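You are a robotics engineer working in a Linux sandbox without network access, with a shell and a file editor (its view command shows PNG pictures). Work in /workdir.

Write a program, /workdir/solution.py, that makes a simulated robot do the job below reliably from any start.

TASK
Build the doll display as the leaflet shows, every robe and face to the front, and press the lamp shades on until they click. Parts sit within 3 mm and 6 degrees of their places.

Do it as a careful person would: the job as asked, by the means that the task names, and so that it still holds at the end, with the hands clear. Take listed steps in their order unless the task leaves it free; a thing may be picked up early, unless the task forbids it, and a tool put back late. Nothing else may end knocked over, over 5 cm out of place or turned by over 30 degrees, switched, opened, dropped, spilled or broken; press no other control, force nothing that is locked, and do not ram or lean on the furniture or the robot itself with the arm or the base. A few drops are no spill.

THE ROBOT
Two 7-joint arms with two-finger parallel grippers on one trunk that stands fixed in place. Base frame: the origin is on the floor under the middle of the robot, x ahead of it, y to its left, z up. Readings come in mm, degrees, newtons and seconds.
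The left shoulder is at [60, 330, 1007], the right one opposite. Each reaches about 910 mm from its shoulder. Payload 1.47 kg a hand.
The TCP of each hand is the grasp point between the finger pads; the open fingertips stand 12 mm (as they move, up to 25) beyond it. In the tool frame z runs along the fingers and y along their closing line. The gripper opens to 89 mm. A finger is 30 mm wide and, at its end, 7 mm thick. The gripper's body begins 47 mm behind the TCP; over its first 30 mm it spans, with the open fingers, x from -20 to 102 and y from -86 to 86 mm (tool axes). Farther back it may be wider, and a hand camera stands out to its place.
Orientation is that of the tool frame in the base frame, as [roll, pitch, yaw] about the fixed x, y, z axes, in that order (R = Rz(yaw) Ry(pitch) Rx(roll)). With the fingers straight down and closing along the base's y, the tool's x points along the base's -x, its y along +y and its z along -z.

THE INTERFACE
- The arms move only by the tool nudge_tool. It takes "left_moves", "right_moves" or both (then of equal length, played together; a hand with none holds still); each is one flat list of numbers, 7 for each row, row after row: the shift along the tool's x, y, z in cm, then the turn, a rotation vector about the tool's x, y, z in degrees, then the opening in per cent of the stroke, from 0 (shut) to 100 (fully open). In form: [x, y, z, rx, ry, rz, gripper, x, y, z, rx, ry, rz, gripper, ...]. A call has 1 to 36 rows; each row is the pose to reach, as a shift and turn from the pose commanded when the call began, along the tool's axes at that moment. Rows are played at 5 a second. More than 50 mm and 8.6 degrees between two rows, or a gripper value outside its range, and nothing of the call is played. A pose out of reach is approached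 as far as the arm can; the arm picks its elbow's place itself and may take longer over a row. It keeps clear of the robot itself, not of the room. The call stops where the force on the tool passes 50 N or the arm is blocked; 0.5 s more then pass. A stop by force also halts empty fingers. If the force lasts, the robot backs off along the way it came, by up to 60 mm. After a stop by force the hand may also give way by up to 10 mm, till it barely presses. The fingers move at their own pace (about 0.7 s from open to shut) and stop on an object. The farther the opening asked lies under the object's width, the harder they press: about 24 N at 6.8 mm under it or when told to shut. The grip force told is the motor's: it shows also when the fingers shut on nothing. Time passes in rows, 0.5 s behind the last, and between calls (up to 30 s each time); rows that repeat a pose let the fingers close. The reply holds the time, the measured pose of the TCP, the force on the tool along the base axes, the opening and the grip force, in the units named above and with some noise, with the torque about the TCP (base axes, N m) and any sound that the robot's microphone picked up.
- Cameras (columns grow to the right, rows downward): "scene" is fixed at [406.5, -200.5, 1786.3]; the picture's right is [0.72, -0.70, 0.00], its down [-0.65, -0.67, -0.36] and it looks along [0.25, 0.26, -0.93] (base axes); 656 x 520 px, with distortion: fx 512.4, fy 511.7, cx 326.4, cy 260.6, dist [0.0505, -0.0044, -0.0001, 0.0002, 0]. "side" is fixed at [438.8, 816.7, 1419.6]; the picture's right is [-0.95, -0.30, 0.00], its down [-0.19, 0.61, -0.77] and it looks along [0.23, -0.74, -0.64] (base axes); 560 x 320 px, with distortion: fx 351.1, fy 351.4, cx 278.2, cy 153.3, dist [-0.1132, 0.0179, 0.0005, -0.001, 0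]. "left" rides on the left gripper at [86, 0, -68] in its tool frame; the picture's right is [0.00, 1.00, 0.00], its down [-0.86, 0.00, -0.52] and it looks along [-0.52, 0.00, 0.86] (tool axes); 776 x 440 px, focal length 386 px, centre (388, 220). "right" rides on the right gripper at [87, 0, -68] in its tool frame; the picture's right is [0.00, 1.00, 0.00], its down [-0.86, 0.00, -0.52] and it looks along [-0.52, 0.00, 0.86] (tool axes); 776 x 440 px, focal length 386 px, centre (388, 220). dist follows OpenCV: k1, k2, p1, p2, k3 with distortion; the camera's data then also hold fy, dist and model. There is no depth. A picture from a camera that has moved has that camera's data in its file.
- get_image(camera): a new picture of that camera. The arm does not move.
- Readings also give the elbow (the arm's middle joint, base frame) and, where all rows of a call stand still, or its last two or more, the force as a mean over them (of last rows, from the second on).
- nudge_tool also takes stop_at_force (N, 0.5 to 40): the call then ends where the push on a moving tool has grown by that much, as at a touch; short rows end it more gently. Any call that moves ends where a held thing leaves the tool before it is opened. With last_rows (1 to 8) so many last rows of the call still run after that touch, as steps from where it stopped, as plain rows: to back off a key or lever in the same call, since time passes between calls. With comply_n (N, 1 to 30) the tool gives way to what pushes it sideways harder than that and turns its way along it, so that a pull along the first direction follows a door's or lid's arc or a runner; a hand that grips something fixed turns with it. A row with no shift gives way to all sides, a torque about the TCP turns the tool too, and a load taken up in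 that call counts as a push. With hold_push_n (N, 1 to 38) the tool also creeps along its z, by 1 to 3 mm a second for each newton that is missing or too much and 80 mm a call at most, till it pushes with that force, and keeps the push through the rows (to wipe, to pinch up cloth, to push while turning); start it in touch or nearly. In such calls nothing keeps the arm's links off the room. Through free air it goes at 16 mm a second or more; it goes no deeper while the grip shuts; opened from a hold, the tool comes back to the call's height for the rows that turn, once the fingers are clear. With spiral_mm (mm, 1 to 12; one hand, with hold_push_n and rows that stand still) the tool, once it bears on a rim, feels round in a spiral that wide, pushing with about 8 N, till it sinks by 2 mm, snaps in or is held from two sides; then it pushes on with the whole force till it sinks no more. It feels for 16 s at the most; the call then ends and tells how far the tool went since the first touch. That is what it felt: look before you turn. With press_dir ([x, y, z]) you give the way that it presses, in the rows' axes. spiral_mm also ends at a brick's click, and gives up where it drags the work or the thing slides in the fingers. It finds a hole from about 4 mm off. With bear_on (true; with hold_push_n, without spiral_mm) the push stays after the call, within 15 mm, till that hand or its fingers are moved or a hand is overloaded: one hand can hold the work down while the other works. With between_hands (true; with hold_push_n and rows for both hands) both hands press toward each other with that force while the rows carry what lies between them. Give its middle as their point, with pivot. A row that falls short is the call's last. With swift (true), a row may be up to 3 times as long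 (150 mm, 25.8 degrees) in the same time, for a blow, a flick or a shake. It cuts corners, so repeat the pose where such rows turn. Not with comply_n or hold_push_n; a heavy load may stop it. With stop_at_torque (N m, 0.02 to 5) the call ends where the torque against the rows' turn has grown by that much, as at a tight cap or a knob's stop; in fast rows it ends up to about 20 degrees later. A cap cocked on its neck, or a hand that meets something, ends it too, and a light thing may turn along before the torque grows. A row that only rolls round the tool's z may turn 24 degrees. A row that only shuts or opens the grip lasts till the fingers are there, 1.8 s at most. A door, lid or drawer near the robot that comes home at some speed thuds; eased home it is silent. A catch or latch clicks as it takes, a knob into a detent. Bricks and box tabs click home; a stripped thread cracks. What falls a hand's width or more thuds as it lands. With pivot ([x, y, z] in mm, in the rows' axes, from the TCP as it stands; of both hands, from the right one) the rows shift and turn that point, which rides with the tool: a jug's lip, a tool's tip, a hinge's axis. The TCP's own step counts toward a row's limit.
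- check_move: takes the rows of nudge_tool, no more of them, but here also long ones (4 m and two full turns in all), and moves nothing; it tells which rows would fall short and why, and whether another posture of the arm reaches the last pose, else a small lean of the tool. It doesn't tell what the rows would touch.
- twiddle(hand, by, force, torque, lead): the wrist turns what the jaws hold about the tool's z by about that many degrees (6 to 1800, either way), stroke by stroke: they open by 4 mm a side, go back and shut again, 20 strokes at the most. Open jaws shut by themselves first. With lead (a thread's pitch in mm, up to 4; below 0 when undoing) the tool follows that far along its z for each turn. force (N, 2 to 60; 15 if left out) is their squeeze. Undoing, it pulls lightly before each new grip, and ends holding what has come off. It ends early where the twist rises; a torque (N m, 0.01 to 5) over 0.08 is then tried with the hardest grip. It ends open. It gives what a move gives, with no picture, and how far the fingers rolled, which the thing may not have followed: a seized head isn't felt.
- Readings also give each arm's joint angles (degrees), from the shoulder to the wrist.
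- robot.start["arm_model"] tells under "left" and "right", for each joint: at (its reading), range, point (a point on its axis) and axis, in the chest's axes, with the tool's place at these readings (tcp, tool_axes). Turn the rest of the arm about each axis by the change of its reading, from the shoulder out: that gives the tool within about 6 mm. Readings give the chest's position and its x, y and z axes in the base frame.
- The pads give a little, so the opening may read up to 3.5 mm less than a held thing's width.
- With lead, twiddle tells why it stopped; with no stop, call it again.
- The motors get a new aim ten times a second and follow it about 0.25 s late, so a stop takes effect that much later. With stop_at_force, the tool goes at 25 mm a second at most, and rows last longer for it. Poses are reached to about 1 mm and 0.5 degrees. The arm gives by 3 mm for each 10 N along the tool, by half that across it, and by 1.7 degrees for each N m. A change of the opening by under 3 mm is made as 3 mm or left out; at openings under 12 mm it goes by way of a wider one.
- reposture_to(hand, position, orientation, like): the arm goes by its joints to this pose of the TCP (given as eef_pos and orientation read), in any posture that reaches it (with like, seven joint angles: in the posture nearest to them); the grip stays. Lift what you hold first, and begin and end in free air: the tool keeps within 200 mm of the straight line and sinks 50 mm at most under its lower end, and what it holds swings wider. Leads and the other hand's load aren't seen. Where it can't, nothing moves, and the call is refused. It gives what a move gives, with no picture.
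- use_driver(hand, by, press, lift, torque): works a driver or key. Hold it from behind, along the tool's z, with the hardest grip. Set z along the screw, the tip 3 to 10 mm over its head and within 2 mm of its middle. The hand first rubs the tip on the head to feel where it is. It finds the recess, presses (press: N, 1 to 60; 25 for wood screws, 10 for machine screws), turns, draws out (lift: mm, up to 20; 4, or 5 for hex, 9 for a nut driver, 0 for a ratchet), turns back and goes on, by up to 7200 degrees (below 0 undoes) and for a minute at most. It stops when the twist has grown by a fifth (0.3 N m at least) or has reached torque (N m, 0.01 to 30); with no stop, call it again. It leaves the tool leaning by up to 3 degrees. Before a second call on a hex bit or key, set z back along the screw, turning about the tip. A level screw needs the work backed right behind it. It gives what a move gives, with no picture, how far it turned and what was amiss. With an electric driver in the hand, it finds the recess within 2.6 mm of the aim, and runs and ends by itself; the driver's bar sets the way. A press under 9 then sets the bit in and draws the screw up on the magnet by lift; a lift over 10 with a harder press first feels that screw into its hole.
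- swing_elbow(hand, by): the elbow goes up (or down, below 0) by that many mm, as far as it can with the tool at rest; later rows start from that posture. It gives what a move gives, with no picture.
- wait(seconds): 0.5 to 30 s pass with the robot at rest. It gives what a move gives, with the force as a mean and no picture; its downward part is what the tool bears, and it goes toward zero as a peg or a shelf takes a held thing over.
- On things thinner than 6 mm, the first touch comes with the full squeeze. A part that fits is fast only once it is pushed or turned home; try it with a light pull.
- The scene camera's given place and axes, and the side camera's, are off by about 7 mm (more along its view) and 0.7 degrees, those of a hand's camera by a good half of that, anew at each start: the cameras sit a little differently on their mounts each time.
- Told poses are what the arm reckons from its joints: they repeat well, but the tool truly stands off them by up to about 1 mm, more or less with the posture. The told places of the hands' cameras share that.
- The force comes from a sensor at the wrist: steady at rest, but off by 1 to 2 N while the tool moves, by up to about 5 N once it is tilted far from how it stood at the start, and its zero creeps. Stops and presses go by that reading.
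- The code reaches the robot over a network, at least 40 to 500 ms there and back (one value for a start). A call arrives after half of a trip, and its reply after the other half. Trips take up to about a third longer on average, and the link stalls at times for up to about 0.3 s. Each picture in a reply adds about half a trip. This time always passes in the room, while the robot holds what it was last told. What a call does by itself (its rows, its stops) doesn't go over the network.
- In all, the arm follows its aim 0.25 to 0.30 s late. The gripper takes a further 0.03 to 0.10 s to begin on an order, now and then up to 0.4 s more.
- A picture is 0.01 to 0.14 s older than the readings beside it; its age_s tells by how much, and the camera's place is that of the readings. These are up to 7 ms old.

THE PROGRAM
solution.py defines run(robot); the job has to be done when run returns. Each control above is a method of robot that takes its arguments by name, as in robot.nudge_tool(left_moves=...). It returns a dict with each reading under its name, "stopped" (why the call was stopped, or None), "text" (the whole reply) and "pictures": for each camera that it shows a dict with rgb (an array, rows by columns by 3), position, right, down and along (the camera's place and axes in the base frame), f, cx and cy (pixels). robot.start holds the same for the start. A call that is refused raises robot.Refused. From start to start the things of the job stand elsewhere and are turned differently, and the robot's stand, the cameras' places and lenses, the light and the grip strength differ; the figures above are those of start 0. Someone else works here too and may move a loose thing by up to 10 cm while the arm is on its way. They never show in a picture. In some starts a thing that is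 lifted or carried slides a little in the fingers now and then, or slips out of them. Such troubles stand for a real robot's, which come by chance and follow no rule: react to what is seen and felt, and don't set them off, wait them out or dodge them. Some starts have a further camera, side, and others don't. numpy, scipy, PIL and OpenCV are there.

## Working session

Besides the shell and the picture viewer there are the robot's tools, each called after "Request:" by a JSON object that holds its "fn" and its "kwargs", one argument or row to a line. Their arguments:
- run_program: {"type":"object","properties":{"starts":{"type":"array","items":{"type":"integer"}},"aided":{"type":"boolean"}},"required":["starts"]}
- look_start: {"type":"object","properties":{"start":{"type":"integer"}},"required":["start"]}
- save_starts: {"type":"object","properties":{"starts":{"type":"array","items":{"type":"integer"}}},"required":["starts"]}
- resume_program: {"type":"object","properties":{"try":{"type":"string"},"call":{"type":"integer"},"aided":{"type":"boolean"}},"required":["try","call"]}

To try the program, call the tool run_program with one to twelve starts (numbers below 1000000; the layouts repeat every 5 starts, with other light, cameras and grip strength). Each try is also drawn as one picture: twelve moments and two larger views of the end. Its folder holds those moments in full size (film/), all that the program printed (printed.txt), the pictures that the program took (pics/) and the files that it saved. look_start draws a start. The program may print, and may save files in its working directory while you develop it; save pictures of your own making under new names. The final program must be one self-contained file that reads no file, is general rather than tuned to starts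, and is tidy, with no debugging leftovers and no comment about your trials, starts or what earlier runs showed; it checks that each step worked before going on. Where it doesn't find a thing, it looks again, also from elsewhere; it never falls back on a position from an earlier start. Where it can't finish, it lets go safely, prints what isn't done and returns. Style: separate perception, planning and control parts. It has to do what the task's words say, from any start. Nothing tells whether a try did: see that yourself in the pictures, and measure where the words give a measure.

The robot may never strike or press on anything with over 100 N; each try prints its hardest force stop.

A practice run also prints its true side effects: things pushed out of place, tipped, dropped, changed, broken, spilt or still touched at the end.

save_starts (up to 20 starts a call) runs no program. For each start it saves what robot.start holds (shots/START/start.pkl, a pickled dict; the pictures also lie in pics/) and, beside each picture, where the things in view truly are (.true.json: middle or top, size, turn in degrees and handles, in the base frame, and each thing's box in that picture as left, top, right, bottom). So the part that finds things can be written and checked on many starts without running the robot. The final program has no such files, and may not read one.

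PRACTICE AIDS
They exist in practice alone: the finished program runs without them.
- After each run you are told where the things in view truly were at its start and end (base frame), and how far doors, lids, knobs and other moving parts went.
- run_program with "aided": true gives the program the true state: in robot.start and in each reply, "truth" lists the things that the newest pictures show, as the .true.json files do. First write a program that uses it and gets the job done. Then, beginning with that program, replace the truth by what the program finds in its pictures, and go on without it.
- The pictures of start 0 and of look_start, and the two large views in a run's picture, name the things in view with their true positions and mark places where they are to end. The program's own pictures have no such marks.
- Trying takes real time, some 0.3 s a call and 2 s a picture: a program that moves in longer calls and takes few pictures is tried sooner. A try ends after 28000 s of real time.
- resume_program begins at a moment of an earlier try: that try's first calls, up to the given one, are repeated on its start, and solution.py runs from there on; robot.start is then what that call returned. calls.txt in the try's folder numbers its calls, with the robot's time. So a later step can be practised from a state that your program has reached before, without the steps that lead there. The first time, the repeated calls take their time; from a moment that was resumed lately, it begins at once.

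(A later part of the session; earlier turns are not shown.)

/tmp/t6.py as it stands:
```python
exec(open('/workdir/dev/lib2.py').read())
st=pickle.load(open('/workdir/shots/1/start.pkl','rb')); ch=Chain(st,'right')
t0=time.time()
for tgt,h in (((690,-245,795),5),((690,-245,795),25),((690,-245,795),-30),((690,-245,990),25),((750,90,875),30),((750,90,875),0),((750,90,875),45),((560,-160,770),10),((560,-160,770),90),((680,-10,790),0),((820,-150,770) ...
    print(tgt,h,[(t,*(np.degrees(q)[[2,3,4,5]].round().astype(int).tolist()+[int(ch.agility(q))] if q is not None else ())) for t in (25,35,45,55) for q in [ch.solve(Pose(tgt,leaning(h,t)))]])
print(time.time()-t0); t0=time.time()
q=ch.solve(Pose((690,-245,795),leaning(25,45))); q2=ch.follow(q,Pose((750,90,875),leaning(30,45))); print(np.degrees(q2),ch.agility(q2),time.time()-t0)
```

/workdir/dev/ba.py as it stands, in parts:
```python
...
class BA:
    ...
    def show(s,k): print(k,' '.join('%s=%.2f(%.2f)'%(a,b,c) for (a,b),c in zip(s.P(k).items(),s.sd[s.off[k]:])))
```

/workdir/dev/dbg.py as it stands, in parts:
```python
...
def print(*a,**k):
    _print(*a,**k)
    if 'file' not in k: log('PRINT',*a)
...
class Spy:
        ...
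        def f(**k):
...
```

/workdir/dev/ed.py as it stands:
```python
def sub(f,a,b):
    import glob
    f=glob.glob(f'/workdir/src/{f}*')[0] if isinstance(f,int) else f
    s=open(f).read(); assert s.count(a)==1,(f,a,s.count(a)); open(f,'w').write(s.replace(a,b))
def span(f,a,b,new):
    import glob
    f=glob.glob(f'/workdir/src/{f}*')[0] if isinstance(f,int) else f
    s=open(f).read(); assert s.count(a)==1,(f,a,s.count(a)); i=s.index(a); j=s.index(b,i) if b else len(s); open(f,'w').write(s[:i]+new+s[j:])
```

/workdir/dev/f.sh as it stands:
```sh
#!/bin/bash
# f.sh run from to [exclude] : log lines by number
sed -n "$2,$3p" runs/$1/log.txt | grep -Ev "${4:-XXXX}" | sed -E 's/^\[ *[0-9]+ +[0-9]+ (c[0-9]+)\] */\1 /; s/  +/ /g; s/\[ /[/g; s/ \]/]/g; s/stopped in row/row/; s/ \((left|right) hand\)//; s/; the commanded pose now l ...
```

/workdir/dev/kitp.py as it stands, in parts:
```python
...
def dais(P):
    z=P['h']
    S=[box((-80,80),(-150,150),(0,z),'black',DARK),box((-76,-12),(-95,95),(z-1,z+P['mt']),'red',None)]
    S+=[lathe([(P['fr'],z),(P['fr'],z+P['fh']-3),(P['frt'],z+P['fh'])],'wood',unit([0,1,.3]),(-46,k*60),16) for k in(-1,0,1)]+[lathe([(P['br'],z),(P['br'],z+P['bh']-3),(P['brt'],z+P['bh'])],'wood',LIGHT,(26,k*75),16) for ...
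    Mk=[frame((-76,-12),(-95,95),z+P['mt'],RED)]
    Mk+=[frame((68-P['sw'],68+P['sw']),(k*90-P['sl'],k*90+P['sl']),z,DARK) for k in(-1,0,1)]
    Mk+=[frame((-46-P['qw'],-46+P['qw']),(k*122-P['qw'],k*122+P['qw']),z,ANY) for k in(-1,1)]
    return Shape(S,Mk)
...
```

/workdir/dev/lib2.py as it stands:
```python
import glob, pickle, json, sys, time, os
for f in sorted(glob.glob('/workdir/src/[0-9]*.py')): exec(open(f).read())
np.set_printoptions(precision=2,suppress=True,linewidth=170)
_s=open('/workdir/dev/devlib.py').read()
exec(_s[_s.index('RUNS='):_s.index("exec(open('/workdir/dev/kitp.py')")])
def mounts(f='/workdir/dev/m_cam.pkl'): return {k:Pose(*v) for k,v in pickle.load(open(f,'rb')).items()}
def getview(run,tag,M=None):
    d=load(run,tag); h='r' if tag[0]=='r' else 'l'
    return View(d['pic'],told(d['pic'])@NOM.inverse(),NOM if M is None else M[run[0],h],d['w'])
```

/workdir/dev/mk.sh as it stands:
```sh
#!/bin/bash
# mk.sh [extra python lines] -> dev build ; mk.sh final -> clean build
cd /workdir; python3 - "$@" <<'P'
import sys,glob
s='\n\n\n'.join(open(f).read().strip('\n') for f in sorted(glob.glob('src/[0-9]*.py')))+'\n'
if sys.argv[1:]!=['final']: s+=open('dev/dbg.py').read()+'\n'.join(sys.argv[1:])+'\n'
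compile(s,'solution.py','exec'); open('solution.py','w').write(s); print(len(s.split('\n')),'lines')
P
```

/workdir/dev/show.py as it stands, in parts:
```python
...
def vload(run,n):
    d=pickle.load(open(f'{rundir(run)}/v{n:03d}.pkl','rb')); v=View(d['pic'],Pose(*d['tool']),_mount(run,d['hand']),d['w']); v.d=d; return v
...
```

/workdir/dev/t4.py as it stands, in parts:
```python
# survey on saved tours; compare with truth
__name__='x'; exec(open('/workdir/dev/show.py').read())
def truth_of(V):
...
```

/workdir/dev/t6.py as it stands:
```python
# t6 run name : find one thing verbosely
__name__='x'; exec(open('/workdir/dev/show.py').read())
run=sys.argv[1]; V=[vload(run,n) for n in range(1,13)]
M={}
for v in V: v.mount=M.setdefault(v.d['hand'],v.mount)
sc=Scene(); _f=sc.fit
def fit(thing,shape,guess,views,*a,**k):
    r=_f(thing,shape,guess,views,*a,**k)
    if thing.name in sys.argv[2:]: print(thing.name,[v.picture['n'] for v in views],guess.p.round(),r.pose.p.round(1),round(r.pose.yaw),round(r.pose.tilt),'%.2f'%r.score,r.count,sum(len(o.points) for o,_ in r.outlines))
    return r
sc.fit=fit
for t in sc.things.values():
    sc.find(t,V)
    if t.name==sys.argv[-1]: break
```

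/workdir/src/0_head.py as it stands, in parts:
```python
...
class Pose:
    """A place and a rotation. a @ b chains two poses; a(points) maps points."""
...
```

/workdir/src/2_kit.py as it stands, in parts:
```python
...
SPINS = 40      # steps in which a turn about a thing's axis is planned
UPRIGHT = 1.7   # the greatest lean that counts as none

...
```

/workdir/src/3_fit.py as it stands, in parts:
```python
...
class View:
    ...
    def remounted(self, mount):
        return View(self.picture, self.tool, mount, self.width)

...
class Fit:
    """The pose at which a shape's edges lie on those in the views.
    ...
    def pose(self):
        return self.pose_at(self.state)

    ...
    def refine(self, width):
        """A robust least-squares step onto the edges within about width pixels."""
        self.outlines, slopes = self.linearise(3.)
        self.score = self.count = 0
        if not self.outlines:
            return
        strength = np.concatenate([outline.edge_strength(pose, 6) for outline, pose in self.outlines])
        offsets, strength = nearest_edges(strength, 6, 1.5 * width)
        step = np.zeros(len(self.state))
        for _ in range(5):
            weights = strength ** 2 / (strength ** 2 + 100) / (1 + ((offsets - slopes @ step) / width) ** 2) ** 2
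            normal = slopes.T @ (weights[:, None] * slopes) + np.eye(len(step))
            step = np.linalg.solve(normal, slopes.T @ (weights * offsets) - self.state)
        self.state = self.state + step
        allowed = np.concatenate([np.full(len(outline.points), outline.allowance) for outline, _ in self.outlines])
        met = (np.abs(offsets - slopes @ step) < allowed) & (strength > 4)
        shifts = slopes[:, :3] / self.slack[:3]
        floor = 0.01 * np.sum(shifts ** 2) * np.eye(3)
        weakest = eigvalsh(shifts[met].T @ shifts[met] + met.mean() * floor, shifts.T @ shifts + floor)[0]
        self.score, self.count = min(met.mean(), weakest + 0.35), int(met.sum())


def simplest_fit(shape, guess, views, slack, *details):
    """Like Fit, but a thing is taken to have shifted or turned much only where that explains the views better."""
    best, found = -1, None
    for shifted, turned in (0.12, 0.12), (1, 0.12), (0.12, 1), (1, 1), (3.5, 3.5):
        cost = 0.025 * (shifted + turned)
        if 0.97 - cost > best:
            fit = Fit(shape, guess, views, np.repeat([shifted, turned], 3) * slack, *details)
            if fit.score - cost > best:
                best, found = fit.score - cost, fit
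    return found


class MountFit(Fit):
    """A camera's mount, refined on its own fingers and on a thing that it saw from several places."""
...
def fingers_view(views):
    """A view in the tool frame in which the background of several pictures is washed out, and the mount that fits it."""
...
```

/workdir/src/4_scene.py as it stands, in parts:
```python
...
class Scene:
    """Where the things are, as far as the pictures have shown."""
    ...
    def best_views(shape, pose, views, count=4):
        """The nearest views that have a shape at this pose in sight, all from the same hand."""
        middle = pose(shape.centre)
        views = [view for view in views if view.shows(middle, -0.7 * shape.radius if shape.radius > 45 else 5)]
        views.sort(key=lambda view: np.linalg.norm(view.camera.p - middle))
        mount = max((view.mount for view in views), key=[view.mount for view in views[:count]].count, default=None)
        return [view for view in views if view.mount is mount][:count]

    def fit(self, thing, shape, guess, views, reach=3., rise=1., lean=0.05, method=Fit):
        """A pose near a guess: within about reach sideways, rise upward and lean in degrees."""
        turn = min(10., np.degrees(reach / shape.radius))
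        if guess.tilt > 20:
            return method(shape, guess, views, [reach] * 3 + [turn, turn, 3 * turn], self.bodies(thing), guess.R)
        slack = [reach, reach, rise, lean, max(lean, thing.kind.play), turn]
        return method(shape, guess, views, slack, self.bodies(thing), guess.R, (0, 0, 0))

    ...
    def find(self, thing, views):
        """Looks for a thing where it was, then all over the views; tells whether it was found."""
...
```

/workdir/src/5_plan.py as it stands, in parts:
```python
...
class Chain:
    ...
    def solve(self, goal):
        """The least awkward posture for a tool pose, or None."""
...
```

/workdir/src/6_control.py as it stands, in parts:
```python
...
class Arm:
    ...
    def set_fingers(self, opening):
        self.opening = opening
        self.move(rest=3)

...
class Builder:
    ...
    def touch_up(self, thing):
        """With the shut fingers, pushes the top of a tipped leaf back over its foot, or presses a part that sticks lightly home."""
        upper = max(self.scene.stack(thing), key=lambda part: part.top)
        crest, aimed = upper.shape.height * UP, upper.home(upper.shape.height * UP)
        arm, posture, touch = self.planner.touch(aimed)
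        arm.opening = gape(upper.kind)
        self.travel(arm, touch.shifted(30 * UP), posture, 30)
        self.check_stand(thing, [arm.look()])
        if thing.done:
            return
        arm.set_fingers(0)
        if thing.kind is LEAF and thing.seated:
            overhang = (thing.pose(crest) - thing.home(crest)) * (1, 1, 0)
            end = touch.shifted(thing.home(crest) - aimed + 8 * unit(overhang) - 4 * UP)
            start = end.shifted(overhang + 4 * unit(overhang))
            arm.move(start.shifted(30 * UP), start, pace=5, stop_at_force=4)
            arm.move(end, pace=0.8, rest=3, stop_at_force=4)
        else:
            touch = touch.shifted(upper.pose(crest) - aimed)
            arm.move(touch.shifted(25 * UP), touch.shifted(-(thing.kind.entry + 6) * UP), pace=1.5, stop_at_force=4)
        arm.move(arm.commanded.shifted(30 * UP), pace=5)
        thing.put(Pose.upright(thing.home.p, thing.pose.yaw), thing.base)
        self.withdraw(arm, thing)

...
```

```bash
cd /workdir && cat > dev/t7.py <<'E'
# recalibrate offline, show scores
__name__='x'; exec(open('/workdir/dev/show.py').read())
for run in sys.argv[1:]:
  for h,ns in (('left',range(1,7)),('right',range(7,13))):
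    V=[vload(run,n) for n in ns]; m0=Pose(*V[0].d['mount']); V=[v.remounted(m0) for v in V]
    hv=fingers_view(V); sc=Scene(); dais=sc.dais; m=hv.camera
    eul=lambda R:Rotation.from_matrix(R).as_euler('xyz',degrees=True)
    W=[v.remounted(m) for v in V]; ok=sc.find(dais,W)
    def rep(tag,m):
        W=[v.remounted(m) for v in V]; near=sc.best_views(dais.shape,dais.pose,W,6); f=sc.fit(dais,dais.shape,dais.pose,near,2)
        g=Fit(hv.riders[0][0],Pose(),[hv.remounted(m)],[.01]*6)
        print(run,h,tag,m.p,eul(m.R),'dais %.2f'%f.score,f.pose.p,'fingers %.2f'%g.score,flush=True); return near,f.pose
    if not ok: print(run,h,'no dais'); continue
    near,p=rep('fing',m); p=dais.pose
    for i in range(2):
        m=MountFit(hv.remounted(m),dais.shape,p,near).mount; near,p=rep('fit%d'%i,m)
E
OMP_NUM_THREADS=1 python3 dev/t7.py 032_start38 032_start36 032_start39
```

```text
032_start38 left fing [ 83.21  -2.93 -64.75] [-30.93  -0.12  89.51] dais 0.52 [728.15  56.31 743.14] fingers 1.00
032_start38 left fit0 [ 83.48  -2.28 -64.43] [-31.16  -0.33  89.71] dais 0.74 [727.45  58.4  741.07] fingers 1.00
032_start38 left fit1 [ 83.48  -2.28 -64.43] [-31.16  -0.34  89.71] dais 0.74 [727.46  58.4  741.06] fingers 1.00
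032_start38 right fing [ 85.52   1.98 -64.5 ] [-31.08   0.09  90.01] dais 0.78 [725.97  59.5  742.2 ] fingers 1.00
032_start38 right fit0 [ 85.76   1.49 -64.2 ] [-31.31   0.26  89.87] dais 0.92 [725.7   59.04 739.7 ] fingers 1.00
032_start38 right fit1 [ 85.76   1.49 -64.2 ] [-31.31   0.26  89.87] dais 0.92 [725.7   59.05 739.69] fingers 1.00
032_start36 left fing [ 94.84  -1.2  -63.32] [-31.02   0.24  90.11] dais 0.76 [730.84  47.66 743.35] fingers 1.00
032_start36 left fit0 [ 95.14  -0.91 -62.88] [-31.29   0.2   90.22] dais 0.92 [730.02  48.17 741.27] fingers 1.00
032_start36 left fit1 [ 95.14  -0.91 -62.88] [-31.29   0.19  90.22] dais 0.92 [730.02  48.17 741.27] fingers 1.00
032_start36 right fing [ 87.12   4.18 -68.45] [-30.61  -0.03  89.9 ] dais 0.72 [727.92  49.26 741.37] fingers 1.00
032_start36 right fit0 [ 87.42   3.6  -68.15] [-30.86   0.17  89.74] dais 0.83 [727.6   48.47 738.8 ] fingers 1.00
032_start36 right fit1 [ 87.42   3.6  -68.15] [-30.86   0.17  89.74] dais 0.82 [727.6   48.47 738.79] fingers 1.00
032_start39 left fing [ 91.9   -0.81 -74.69] [-31.09   0.1   89.76] dais 0.77 [732.83  62.6  741.43] fingers 1.00
032_start39 left fit0 [ 92.29  -0.64 -74.26] [-31.4    0.01  89.79] dais 0.93 [732.12  63.3  739.25] fingers 1.00
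032_start39 left fit1 [ 92.29  -0.63 -74.26] [-31.4    0.01  89.79] dais 0.93 [732.12  63.3  739.24] fingers 1.00
032_start39 right fing [ 83.36   2.14 -64.34] [-31.15  -0.54  89.96] dais 0.80 [733.55  63.46 742.3 ] fingers 1.00
032_start39 right fit0 [ 83.64   1.95 -63.98] [-31.4   -0.51  89.89] dais 0.90 [732.79  63.46 740.54] fingers 1.00
032_start39 right fit1 [ 83.64   1.96 -63.98] [-31.4   -0.5   89.89] dais 0.90 [732.79  63.45 740.53] fingers 1.00
```

```bash
cd /workdir && python3 - <<'E'
exec(open('/workdir/dev/ed.py').read())
span(3,"        allowed = np.concatenate(","\n\ndef simplest_fit",'''        self.judge(offsets - slopes @ step, strength, slopes[:, :3] / self.slack[:3])

    def judge(self, misses, strength, shifts):
        """Sets the score. The arm's poses are a little off, so each of many views may be off as a whole."""
        met, ends = [], np.cumsum([len(outline.points) for outline, _ in self.outlines])[:-1]
        for (outline, _), miss, edge in zip(self.outlines, np.split(misses, ends), np.split(strength > 4, ends)):
            if len(self.sights) > 2:
                normals = outline.normals * (edge / (1 + (miss / 2) ** 2))[:, None]
                drift = np.linalg.solve(normals.T @ outline.normals + 5 * np.eye(2), normals.T @ miss)
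                miss = miss - outline.normals @ drift.clip(-1.5, 1.5)
            met.append(edge & (np.abs(miss) < outline.allowance))
        met, floor = np.concatenate(met), 0.01 * np.sum(shifts ** 2) * np.eye(3)
        weakest = eigvalsh(shifts[met].T @ shifts[met] + met.mean() * floor, shifts.T @ shifts + floor)[0]
        self.score, self.count = min(met.mean(), weakest + 0.35), int(met.sum())
''')
E
export OMP_NUM_THREADS=1; python3 dev/t6.py 032_start38 dais rack step | awk 'NR%2==0' | head -24;  (python3 dev/t4.py 032_start36 028_start20 028_start21  032_start38 032_start39 > /tmp/o1 2>&1 & python3 dev/t4.py 028_start24 028_start22 028_start26 028_start27 032_start41 > /tmp/o2 2>&1; wait); cat /tmp/o1 /tmp/o2
```

```text
dais [5, 6, 4, 2] [728.  58. 740.] [727.6  58.  740.2] -2 0 0.87 856 986
dais [5, 6, 4, 2] [719.  58. 740.] [714.5  58.6 740.5] 177 0 0.21 212 1024
dais [5, 6, 4, 2] [729.  99. 740.] [729.3  99.1 740.2] -2 0 0.48 484 974
dais [5, 6, 4, 2] [720. 100. 738.] [720.3  99.8 737.8] 178 0 0.17 169 999
dais [5, 6, 4, 2] [745.  72. 740.] [743.2  73.6 740.4] 15 0 0.09 88 1023
dais [5, 6, 4, 2] [742.  78. 740.] [742.3  69.8 739.6] -159 0 0.06 65 1075
rack [2, 1, 6, 3] [745. 311. 739.] [744.8 310.7 739.4] -13 0 0.82 1466 1783
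rack [2, 1, 6, 3] [748. 323. 740.] [747.6 323.  739.6] 167 0 0.60 1089 1808
rack [2, 1, 3, 6] [768. 330. 740.] [767.8 329.6 740.9] 15 0 0.20 323 1633
rack [2, 1, 3, 6] [762. 337. 740.] [761.6 337.7 740.6] -170 0 0.21 340 1650
rack [2, 1, 6, 3] [811. 307. 739.] [811.7 306.5 739.2] 5 0 0.12 173 1403
rack [2, 1, 6, 3] [780. 312. 739.] [779.7 311.6 739.6] -179 0 0.14 215 1583
step [6, 5, 4, 3] [591.  74. 740.] [591.3  73.6 740.2] 0 0 0.80 334 415
step [6, 5, 4, 3] [591.  74. 740.] [591.3  73.6 740.2] 0 0 0.80 333 415
step [6, 5, 4, 3] [591.  74. 740.] [591.3  73.6 740.2] 0 0 0.81 335 415
step [6, 5, 4, 3] [591. 103. 741.] [590.5 102.3 742.1] 0 0 0.42 194 412
step [6, 5, 4, 3] [591.  74. 740.] [591.2  73.6 740.2] 0 0 0.81 336 415
step [6, 5, 4, 3] [590. 141. 742.] [590.2 141.3 742.5] 0 0 0.44 182 413
step [6, 5, 4, 3] [591. 159. 742.] [590.2 159.3 742.7] 0 0 0.40 160 400
step [6, 5, 4, 3] [591. 141. 742.] [590.2 141.3 742.5] 0 0 0.44 182 414
step [6, 5, 4, 3] [591. 170. 742.] [590.1 170.5 742.8] 0 0 0.37 146 399
032_start36 46s []  low: ['left bare head 0.80', 'head block 0.81', 'hatted head 0.81'] 2nd 0.97 stem block
028_start20 42s []  low: ['left bare head 0.82', 'head block 0.83', 'hatted head 0.85'] 2nd 0.97 stem block
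028_start21 43s []  low: ['pink tree 0.82', 'rack 0.82', 'hatted head 0.83'] 2nd 0.97 stem block
032_start38 42s []  low: ['step 0.81', 'stem block 0.82', 'green tree 0.82'] 2nd 0.82 stem block
032_start39 43s []  low: ['left bare head 0.81', 'hatted head 0.81', 'head block 0.83'] 2nd 0.97 stem block
028_start24 46s []  low: ['rack 0.83', 'head block 0.86', 'green tree 0.87'] 2nd 0.97 stem block
028_start22 42s []  low: ['green tree 0.79', 'rack 0.80', 'middle leaf 0.84'] 2nd 0.98 stem block
028_start26 44s []  low: ['rack 0.83', 'hatted head 0.84', 'head block 0.85'] 2nd 0.96 stem block
028_start27 43s []  low: ['green tree 0.77', 'left bare head 0.77', 'rack 0.81'] 2nd 0.99 stem block
032_start41 44s []  low: ['rack 0.79', 'head block 0.82', 'middle bare head 0.82'] 2nd 0.96 stem block
```

```bash
cd /workdir && dev/mk.sh "LIMIT=1" "ONLY=['leaf']" "RESUME=[('032_start37',381),('032_start40',452)]" "def MAIN(b):
    for t in b.scene.parts:
        if t.held: t.origin=None,Pose.upright((557,-155,740),-27.8)
    b.assemble()"
```

```text
1903 lines
```

Request:
{"fn": "resume_program", "kwargs": {
  "try": "032_start37",
  "call": 381,
  "aided": true
}}

```text
start 37: the program ran to its end; ended at 594 s after 36 calls; force stops 0; side effects: none; picture: runs/033_start37/film.png
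truly, at the start (base frame, mm): black dais middle [735.0, 65.0, 755.0], turned -91.0 degrees; red step middle [598.0, 92.0, 765.0], turned -91.0 degrees; gold screen leaf middle [724.0, 360.0, 823.0], turned -1.0 degrees; gold screen leaf middle [723.0, 315.0, 823.0], turned -1.0 degrees; gold screen leaf middle [723.0, 262.0, 823.0], turned -1.0 degrees; blue doll body middle [816.0, -135.0, 763.0], turned -77.0 degrees; tall-hatted doll head middle [697.0, -220.0, 779.0], turned -95.0 degrees; purple doll body middle [555.0, -256.0, 763.0], turned -88.0 degrees; crowned doll head middle [695.0, -164.0, 773.0], turned -77.0 degrees; pink doll body middle [812.0, -273.0, 760.0], turned -70.0 degrees; bare doll head middle [750.0, -247.0, 771.0], turned -104.0 degrees; yellow doll body middle [560.0, -112.0, 760.0], turned -123.0 degrees; bare doll head middle [747.0, -135.0, 771.0], turned -68.0 degrees; green doll body middle [634.0, -318.0, 760.0], turned -95.0 degrees; bare doll head middle [748.0, -191.0, 771.0], turned -86.0 degrees; black lamp stem middle [538.0, 328.0, 785.0], turned -81.0 degrees
truly, at the end (base frame, mm): black dais middle [735.0, 65.0, 755.0], turned -91.0 degrees; red step middle [760.0, 65.0, 785.0], turned -91.0 degrees; gold screen leaf middle [805.0, 153.0, 823.0], turned -91.0 degrees; gold screen leaf middle [803.0, 63.0, 823.0], turned -91.0 degrees; gold screen leaf middle [801.0, -27.0, 823.0], turned 89.0 degrees; blue doll body middle [762.0, 107.0, 823.0], turned -91.0 degrees; tall-hatted doll head middle [762.0, 107.0, 863.0], turned -92.0 degrees; purple doll body middle [760.0, 23.0, 823.0], turned -91.0 degrees; crowned doll head middle [760.0, 23.0, 856.0], turned -91.0 degrees; pink doll body middle [812.0, -273.0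, 760.0], turned -70.0 degrees; bare doll head middle [750.0, -247.0, 771.0], turned -104.0 degrees; yellow doll body middle [560.0, -112.0, 760.0], turned -123.0 degrees; bare doll head middle [747.0, -135.0, 771.0], turned -68.0 degrees; green doll body middle [634.0, -318.0, 760.0], turned -95.0 degrees; bare doll head middle [748.0, -191.0, 771.0], turned -86.0 degrees; black lamp stem middle [759.0, -45.0, 823.0], turned -54.0 degrees
```

Request:
{"fn": "resume_program", "kwargs": {
  "try": "032_start40",
  "call": 452,
  "aided": true
}}

```text
start 40: the program ran to its end; ended at 871 s after 28 calls; force stops 0; side effects: none; picture: runs/034_start40/film.png
truly, at the start (base frame, mm): black dais middle [715.0, 64.0, 755.0], turned -92.0 degrees; red step middle [560.0, 68.0, 765.0], turned -80.0 degrees; gold screen leaf middle [724.0, 365.0, 823.0], turned -2.0 degrees; gold screen leaf middle [723.0, 320.0, 823.0], turned -2.0 degrees; gold screen leaf middle [722.0, 267.0, 823.0], turned -2.0 degrees; blue doll body middle [823.0, -136.0, 763.0], turned -93.0 degrees; tall-hatted doll head middle [694.0, -215.0, 779.0], turned -94.0 degrees; purple doll body middle [571.0, -243.0, 763.0], turned -109.0 degrees; crowned doll head middle [690.0, -159.0, 773.0], turned -76.0 degrees; pink doll body middle [827.0, -226.0, 760.0], turned -59.0 degrees; bare doll head middle [747.0, -240.0, 771.0], turned -103.0 degrees; yellow doll body middle [557.0, -154.0, 760.0], turned -117.0 degrees; bare doll head middle [741.0, -128.0, 771.0], turned -67.0 degrees; green doll body middle [551.0, -315.0, 760.0], turned -94.0 degrees; bare doll head middle [744.0, -184.0, 771.0], turned -85.0 degrees; black lamp stem middle [594.0, 354.0,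 785.0], turned -91.0 degrees
truly, at the end (base frame, mm): black dais middle [738.0, 49.0, 755.0], turned -88.0 degrees; red step middle [764.0, 51.0, 785.0], turned -88.0 degrees; gold screen leaf middle [805.0, 142.0, 824.0], turned -88.0 degrees; gold screen leaf middle [806.0, 52.0, 823.0], turned -88.0 degrees; gold screen leaf middle [809.0, -38.0, 823.0], turned 92.0 degrees; blue doll body middle [763.0, 93.0, 823.0], turned -87.0 degrees; tall-hatted doll head middle [763.0, 92.0, 863.0], turned -89.0 degrees; purple doll body middle [766.0, 9.0, 823.0], turned -88.0 degrees; crowned doll head middle [766.0, 9.0, 856.0], turned -85.0 degrees; pink doll body middle [690.0, 107.0, 780.0], turned -88.0 degrees; bare doll head middle [747.0, -240.0, 771.0], turned -103.0 degrees; yellow doll body middle [557.0, -154.0, 760.0], turned -117.0 degrees; bare doll head middle [741.0, -128.0, 771.0], turned -67.0 degrees; green doll body middle [551.0, -315.0, 760.0], turned -94.0 degrees; bare doll head middle [744.0, -184.0, 771.0], turned -85.0 degrees; black lamp stem middle [769.0, -59.0, 823.0], turned -52.0 degrees
```

```bash
cd /workdir && dev/f.sh 033_start37 1 14; echo; dev/f.sh 034_start40 1 60 "look" | tail -32
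```

```text
c382 ===== left leaf 1
c385 look 1 l [798.9 153.4 959.2] (-1,45) w88.8 ag78
c385 fit left leaf [1] OK 0.67/184 d [0. 0. 0.] [-0. 0.2 0.] at [805.1 153.7 746.] [0.1 -3. -1.2] TRUE d[-0.1 -0.7] foot 746 yaw -1 tilt 3
c386 fingers 0 w0.0 [798.6 153.3 958.7] F [0.4 -0.4 0.2]
c387 nudge l 13 {saf4} [778.4 154.5 924.5] F [0.3 -0.4 0.] w0.0 
c388 nudge l 18 {saf4} [790. 153.9 924.5] F [0.3 -0.2 0.3] w0.0 
c390 fingers 88.8 w88.8 [789.9 154. 954.1] F [0.4 -0.3 0.2]
c392 look 2 l [789.8 154.1 935.6] (-1,45) w88.8 ag74
c392 fit left leaf [2] OK 0.96/219 d [-0. -0. -0.] [0. -0.2 -0.] at [805.1 153.7 746.] [0. -0.2 -1.2] TRUE d[0.2 -0.7] foot 746 yaw -1 tilt 0
c392 PLACED left leaf seated True turn 0.1
c392 ===== middle leaf 1
c392 plan middle leaf left (90,32) (-1,40) dais [803.3 63.7 753.] -1.3 grip [4.1 0. 162.4] [180. -35. 0.]
c398 look 3 l [722.9 324.4 935.4] (90,32) w88.8 ag55
c398 fit middle leaf [3] OK 0.90/293 d [-0.4 0.5 -0.] [-0. 0.1 0.] at [722.7 311.6 746.] [0.1 3.1 89.5] TRUE d[0.1 -0.9] foot 746 yaw 89 tilt 3

c453 ===== right leaf 1
c454 fit yellow body held [1] OK 0.92/209 d [-0. 0. 0.1] [-0. -0. -0.1] at [442.9 -400. 1053.6] [-17.5 11.1 -55.9] TRUE d[0.1 0.7] foot 1042 yaw -52 tilt 21
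c458 fit yellow body held [2] OK 0.90/207 d [0.1 0.1 0.1] [0.1 -0. 0.] at [521.5 -171.6 756.9] [0.3 0. -27.9] TRUE d[-0.4 0.7] foot 756 yaw -27 tilt 0
c462 fit yellow body held [3] OK 0.90/205 d [-0. 0. 0.1] [0. 0. 0.] at [557.3 -155.2 757.2] [-0. 0.2 -27.9] TRUE d[-0.4 1.2] foot 757 yaw -27 tilt 1
c462 insert yellow body goal [554.8 -156.5 767.5]
c464 nudge r 24 {saf6} [555. -156.9 767.9] F [-0.3 0.5 1.2] w41.8 row 17: FORCE
c464 inserted, tool-goal [0.2 -0.4 0.4] F [-0.3 0.5 1.2]
c465 fingers 53 w52.9 [555. -156.9 767.9] F [-0.2 0.6 0.7]
c467 fit yellow body [4] OK 0.95/185 d [-0. -0.1 -0.] [0.2 -0.1 0.1] at [557.2 -155.6 740.4] [0.1 -0.2 -27.8] TRUE d[-0.1 1.6] foot 740 yaw -27 tilt 0
c467 PLACED yellow body seated True turn -30.1
c473 fit right leaf [5] OK 0.93/230 d [-0.3 -0.5 0.] [0. -0.1 -0.4] at [809.6 -38. 746.] [0.2 3.3 2.3] TRUE d[-0.1 0.] foot 746 yaw -178 tilt 3
c473 fit middle leaf [5] OK 0.89/144 d [-0. -0. -0.] [0. 0.4 -0.] at [806. 52. 746.] [0.1 0.2 2.3] TRUE d[-0.2 0.1] foot 746 yaw 2 tilt 0
c474 fingers 0 w0.0 [802.8 -37.9 958.2] F [-0.3 0.6 0.6]
c475 nudge r 13 {saf4} [823.6 -37.1 924.2] F [-0.2 0.4 0.8] w0.0 
c476 nudge r 20 {saf4} [810.8 -38.3 924.3] F [0.1 0.5 0.6] w0.0 
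c478 fingers 88.8 w88.9 [810.2 -38. 953.9] F [0. 0.3 0.8]
c480 fit right leaf [6] OK 0.90/282 d [0.8 -0.6 0.] [0. -0.2 0.] at [810.4 -38.6 746.] [0. -0.2 2.3] TRUE d[-1.1 0.6] foot 746 yaw -178 tilt 0
c480 fit middle leaf [6] OK 0.89/208 d [1.2 -0.6 -0.] [0.1 -0.6 -0.3] at [808. 50.7 746.] [0.1 -0.4 2.] TRUE d[-1.4 1.4] foot 746 yaw 2 tilt 0
c480 PLACED right leaf seated True turn -0.0
c480 END
```

```bash
cd /workdir && python3 - <<'E'
exec(open('/workdir/dev/ed.py').read())
sub(2,"UPRIGHT = 1.7   #","UPRIGHT = 1.3   #")
sub(6,"""        if thing.done:
            return
        arm.set_fingers(0)""","""        if thing.done and thing.pose.tilt < UPRIGHT / 2:
            return
        arm.set_fingers(0)""")
E
dev/mk.sh "LIMIT=1" "RESUME=[('032_start37',672),('032_start40',475)]" "ONLY=['leaf']" "def MAIN(b):
    for t in b.scene.parts:
        if 'tree' in t.name and t.base is t.support: t.local.p[2]=14
    b.assemble()
    b.inspect()"
```

```text
1904 lines
```

Request:
{"fn": "resume_program", "kwargs": {
  "try": "032_start37",
  "call": 672,
  "aided": true
}}

```text
start 37: the program ran to its end; ended at 1005 s after 56 calls; force stops 0; side effects: none; picture: runs/035_start37/film.png
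truly, at the start (base frame, mm): black dais middle [735.0, 65.0, 755.0], turned -91.0 degrees; red step middle [598.0, 92.0, 765.0], turned -91.0 degrees; gold screen leaf middle [724.0, 360.0, 823.0], turned -1.0 degrees; gold screen leaf middle [723.0, 315.0, 823.0], turned -1.0 degrees; gold screen leaf middle [723.0, 262.0, 823.0], turned -1.0 degrees; blue doll body middle [816.0, -135.0, 763.0], turned -77.0 degrees; tall-hatted doll head middle [697.0, -220.0, 779.0], turned -95.0 degrees; purple doll body middle [555.0, -256.0, 763.0], turned -88.0 degrees; crowned doll head middle [695.0, -164.0, 773.0], turned -77.0 degrees; pink doll body middle [812.0, -273.0, 760.0], turned -70.0 degrees; bare doll head middle [750.0, -247.0, 771.0], turned -104.0 degrees; yellow doll body middle [560.0, -112.0, 760.0], turned -123.0 degrees; bare doll head middle [747.0, -135.0, 771.0], turned -68.0 degrees; green doll body middle [634.0, -318.0, 760.0], turned -95.0 degrees; bare doll head middle [748.0, -191.0, 771.0], turned -86.0 degrees; black lamp stem middle [538.0, 328.0, 785.0], turned -81.0 degrees
truly, at the end (base frame, mm): black dais middle [735.0, 65.0, 755.0], turned -91.0 degrees; red step middle [760.0, 65.0, 785.0], turned -91.0 degrees; gold screen leaf middle [805.0, 153.0, 823.0], turned -91.0 degrees; gold screen leaf middle [803.0, 63.0, 823.0], turned -91.0 degrees; gold screen leaf middle [801.0, -27.0, 823.0], turned 89.0 degrees; blue doll body middle [762.0, 107.0, 823.0], turned -91.0 degrees; tall-hatted doll head middle [762.0, 107.0, 863.0], turned -92.0 degrees; purple doll body middle [760.0, 23.0, 823.0], turned -91.0 degrees; crowned doll head middle [760.0, 23.0, 856.0], turned -91.0 degrees; pink doll body middle [690.0, 126.0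, 780.0], turned -91.0 degrees; bare doll head middle [688.0, 6.0, 807.0], turned -91.0 degrees; yellow doll body middle [689.0, 66.0, 780.0], turned -91.0 degrees; bare doll head middle [690.0, 125.0, 807.0], turned -92.0 degrees; green doll body middle [688.0, 6.0, 780.0], turned -90.0 degrees; bare doll head middle [689.0, 66.0, 807.0], turned -91.0 degrees; black lamp stem middle [759.0, -45.0, 823.0], turned -54.0 degrees
```

```bash
cd /workdir && ls runs/032_start42 | grep -v "^v[0-9]\|^state"; ls runs/032_start42/film runs/032_start42/pics | head -30; cat dev/sm.sh; dev/mk.sh "LIMIT=4"
```

```text
calls.txt
film
film.png
fits.pkl
log.txt
mount_left.pkl
mount_right.pkl
pics
printed.txt
solution.py
runs/032_start42/film:
00_0s.png
01_43s.png
02_106s.png
03_135s.png
04_194s.png
05_269s.png
06_377s.png
07_518s.png
08_723s.png
09_847s.png
10_990s.png
11_1106s.png

runs/032_start42/pics:
000_left.json
000_left.png
000_right.json
000_right.png
000_scene.json
000_scene.png
000_side.json
000_side.png
007_left.json
007_left.png
012_left.json
012_left.png
017_left.json
017_left.png
021_left.json
#!/bin/bash
# sm.sh RUN : per-start summary
for d in runs/$1*; do echo "## $d $(tail -n1 $d/log.txt | cut -c1-24)"; grep -E "PRINT|heard: t|seated False" $d/log.txt | sed -E 's/^\[ *[0-9]+ +[0-9]+ (c[0-9]+)\] */\1 /; s/  +/ /g' | cut -c1-150 | head -${2:-8}; done
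1897 lines
```

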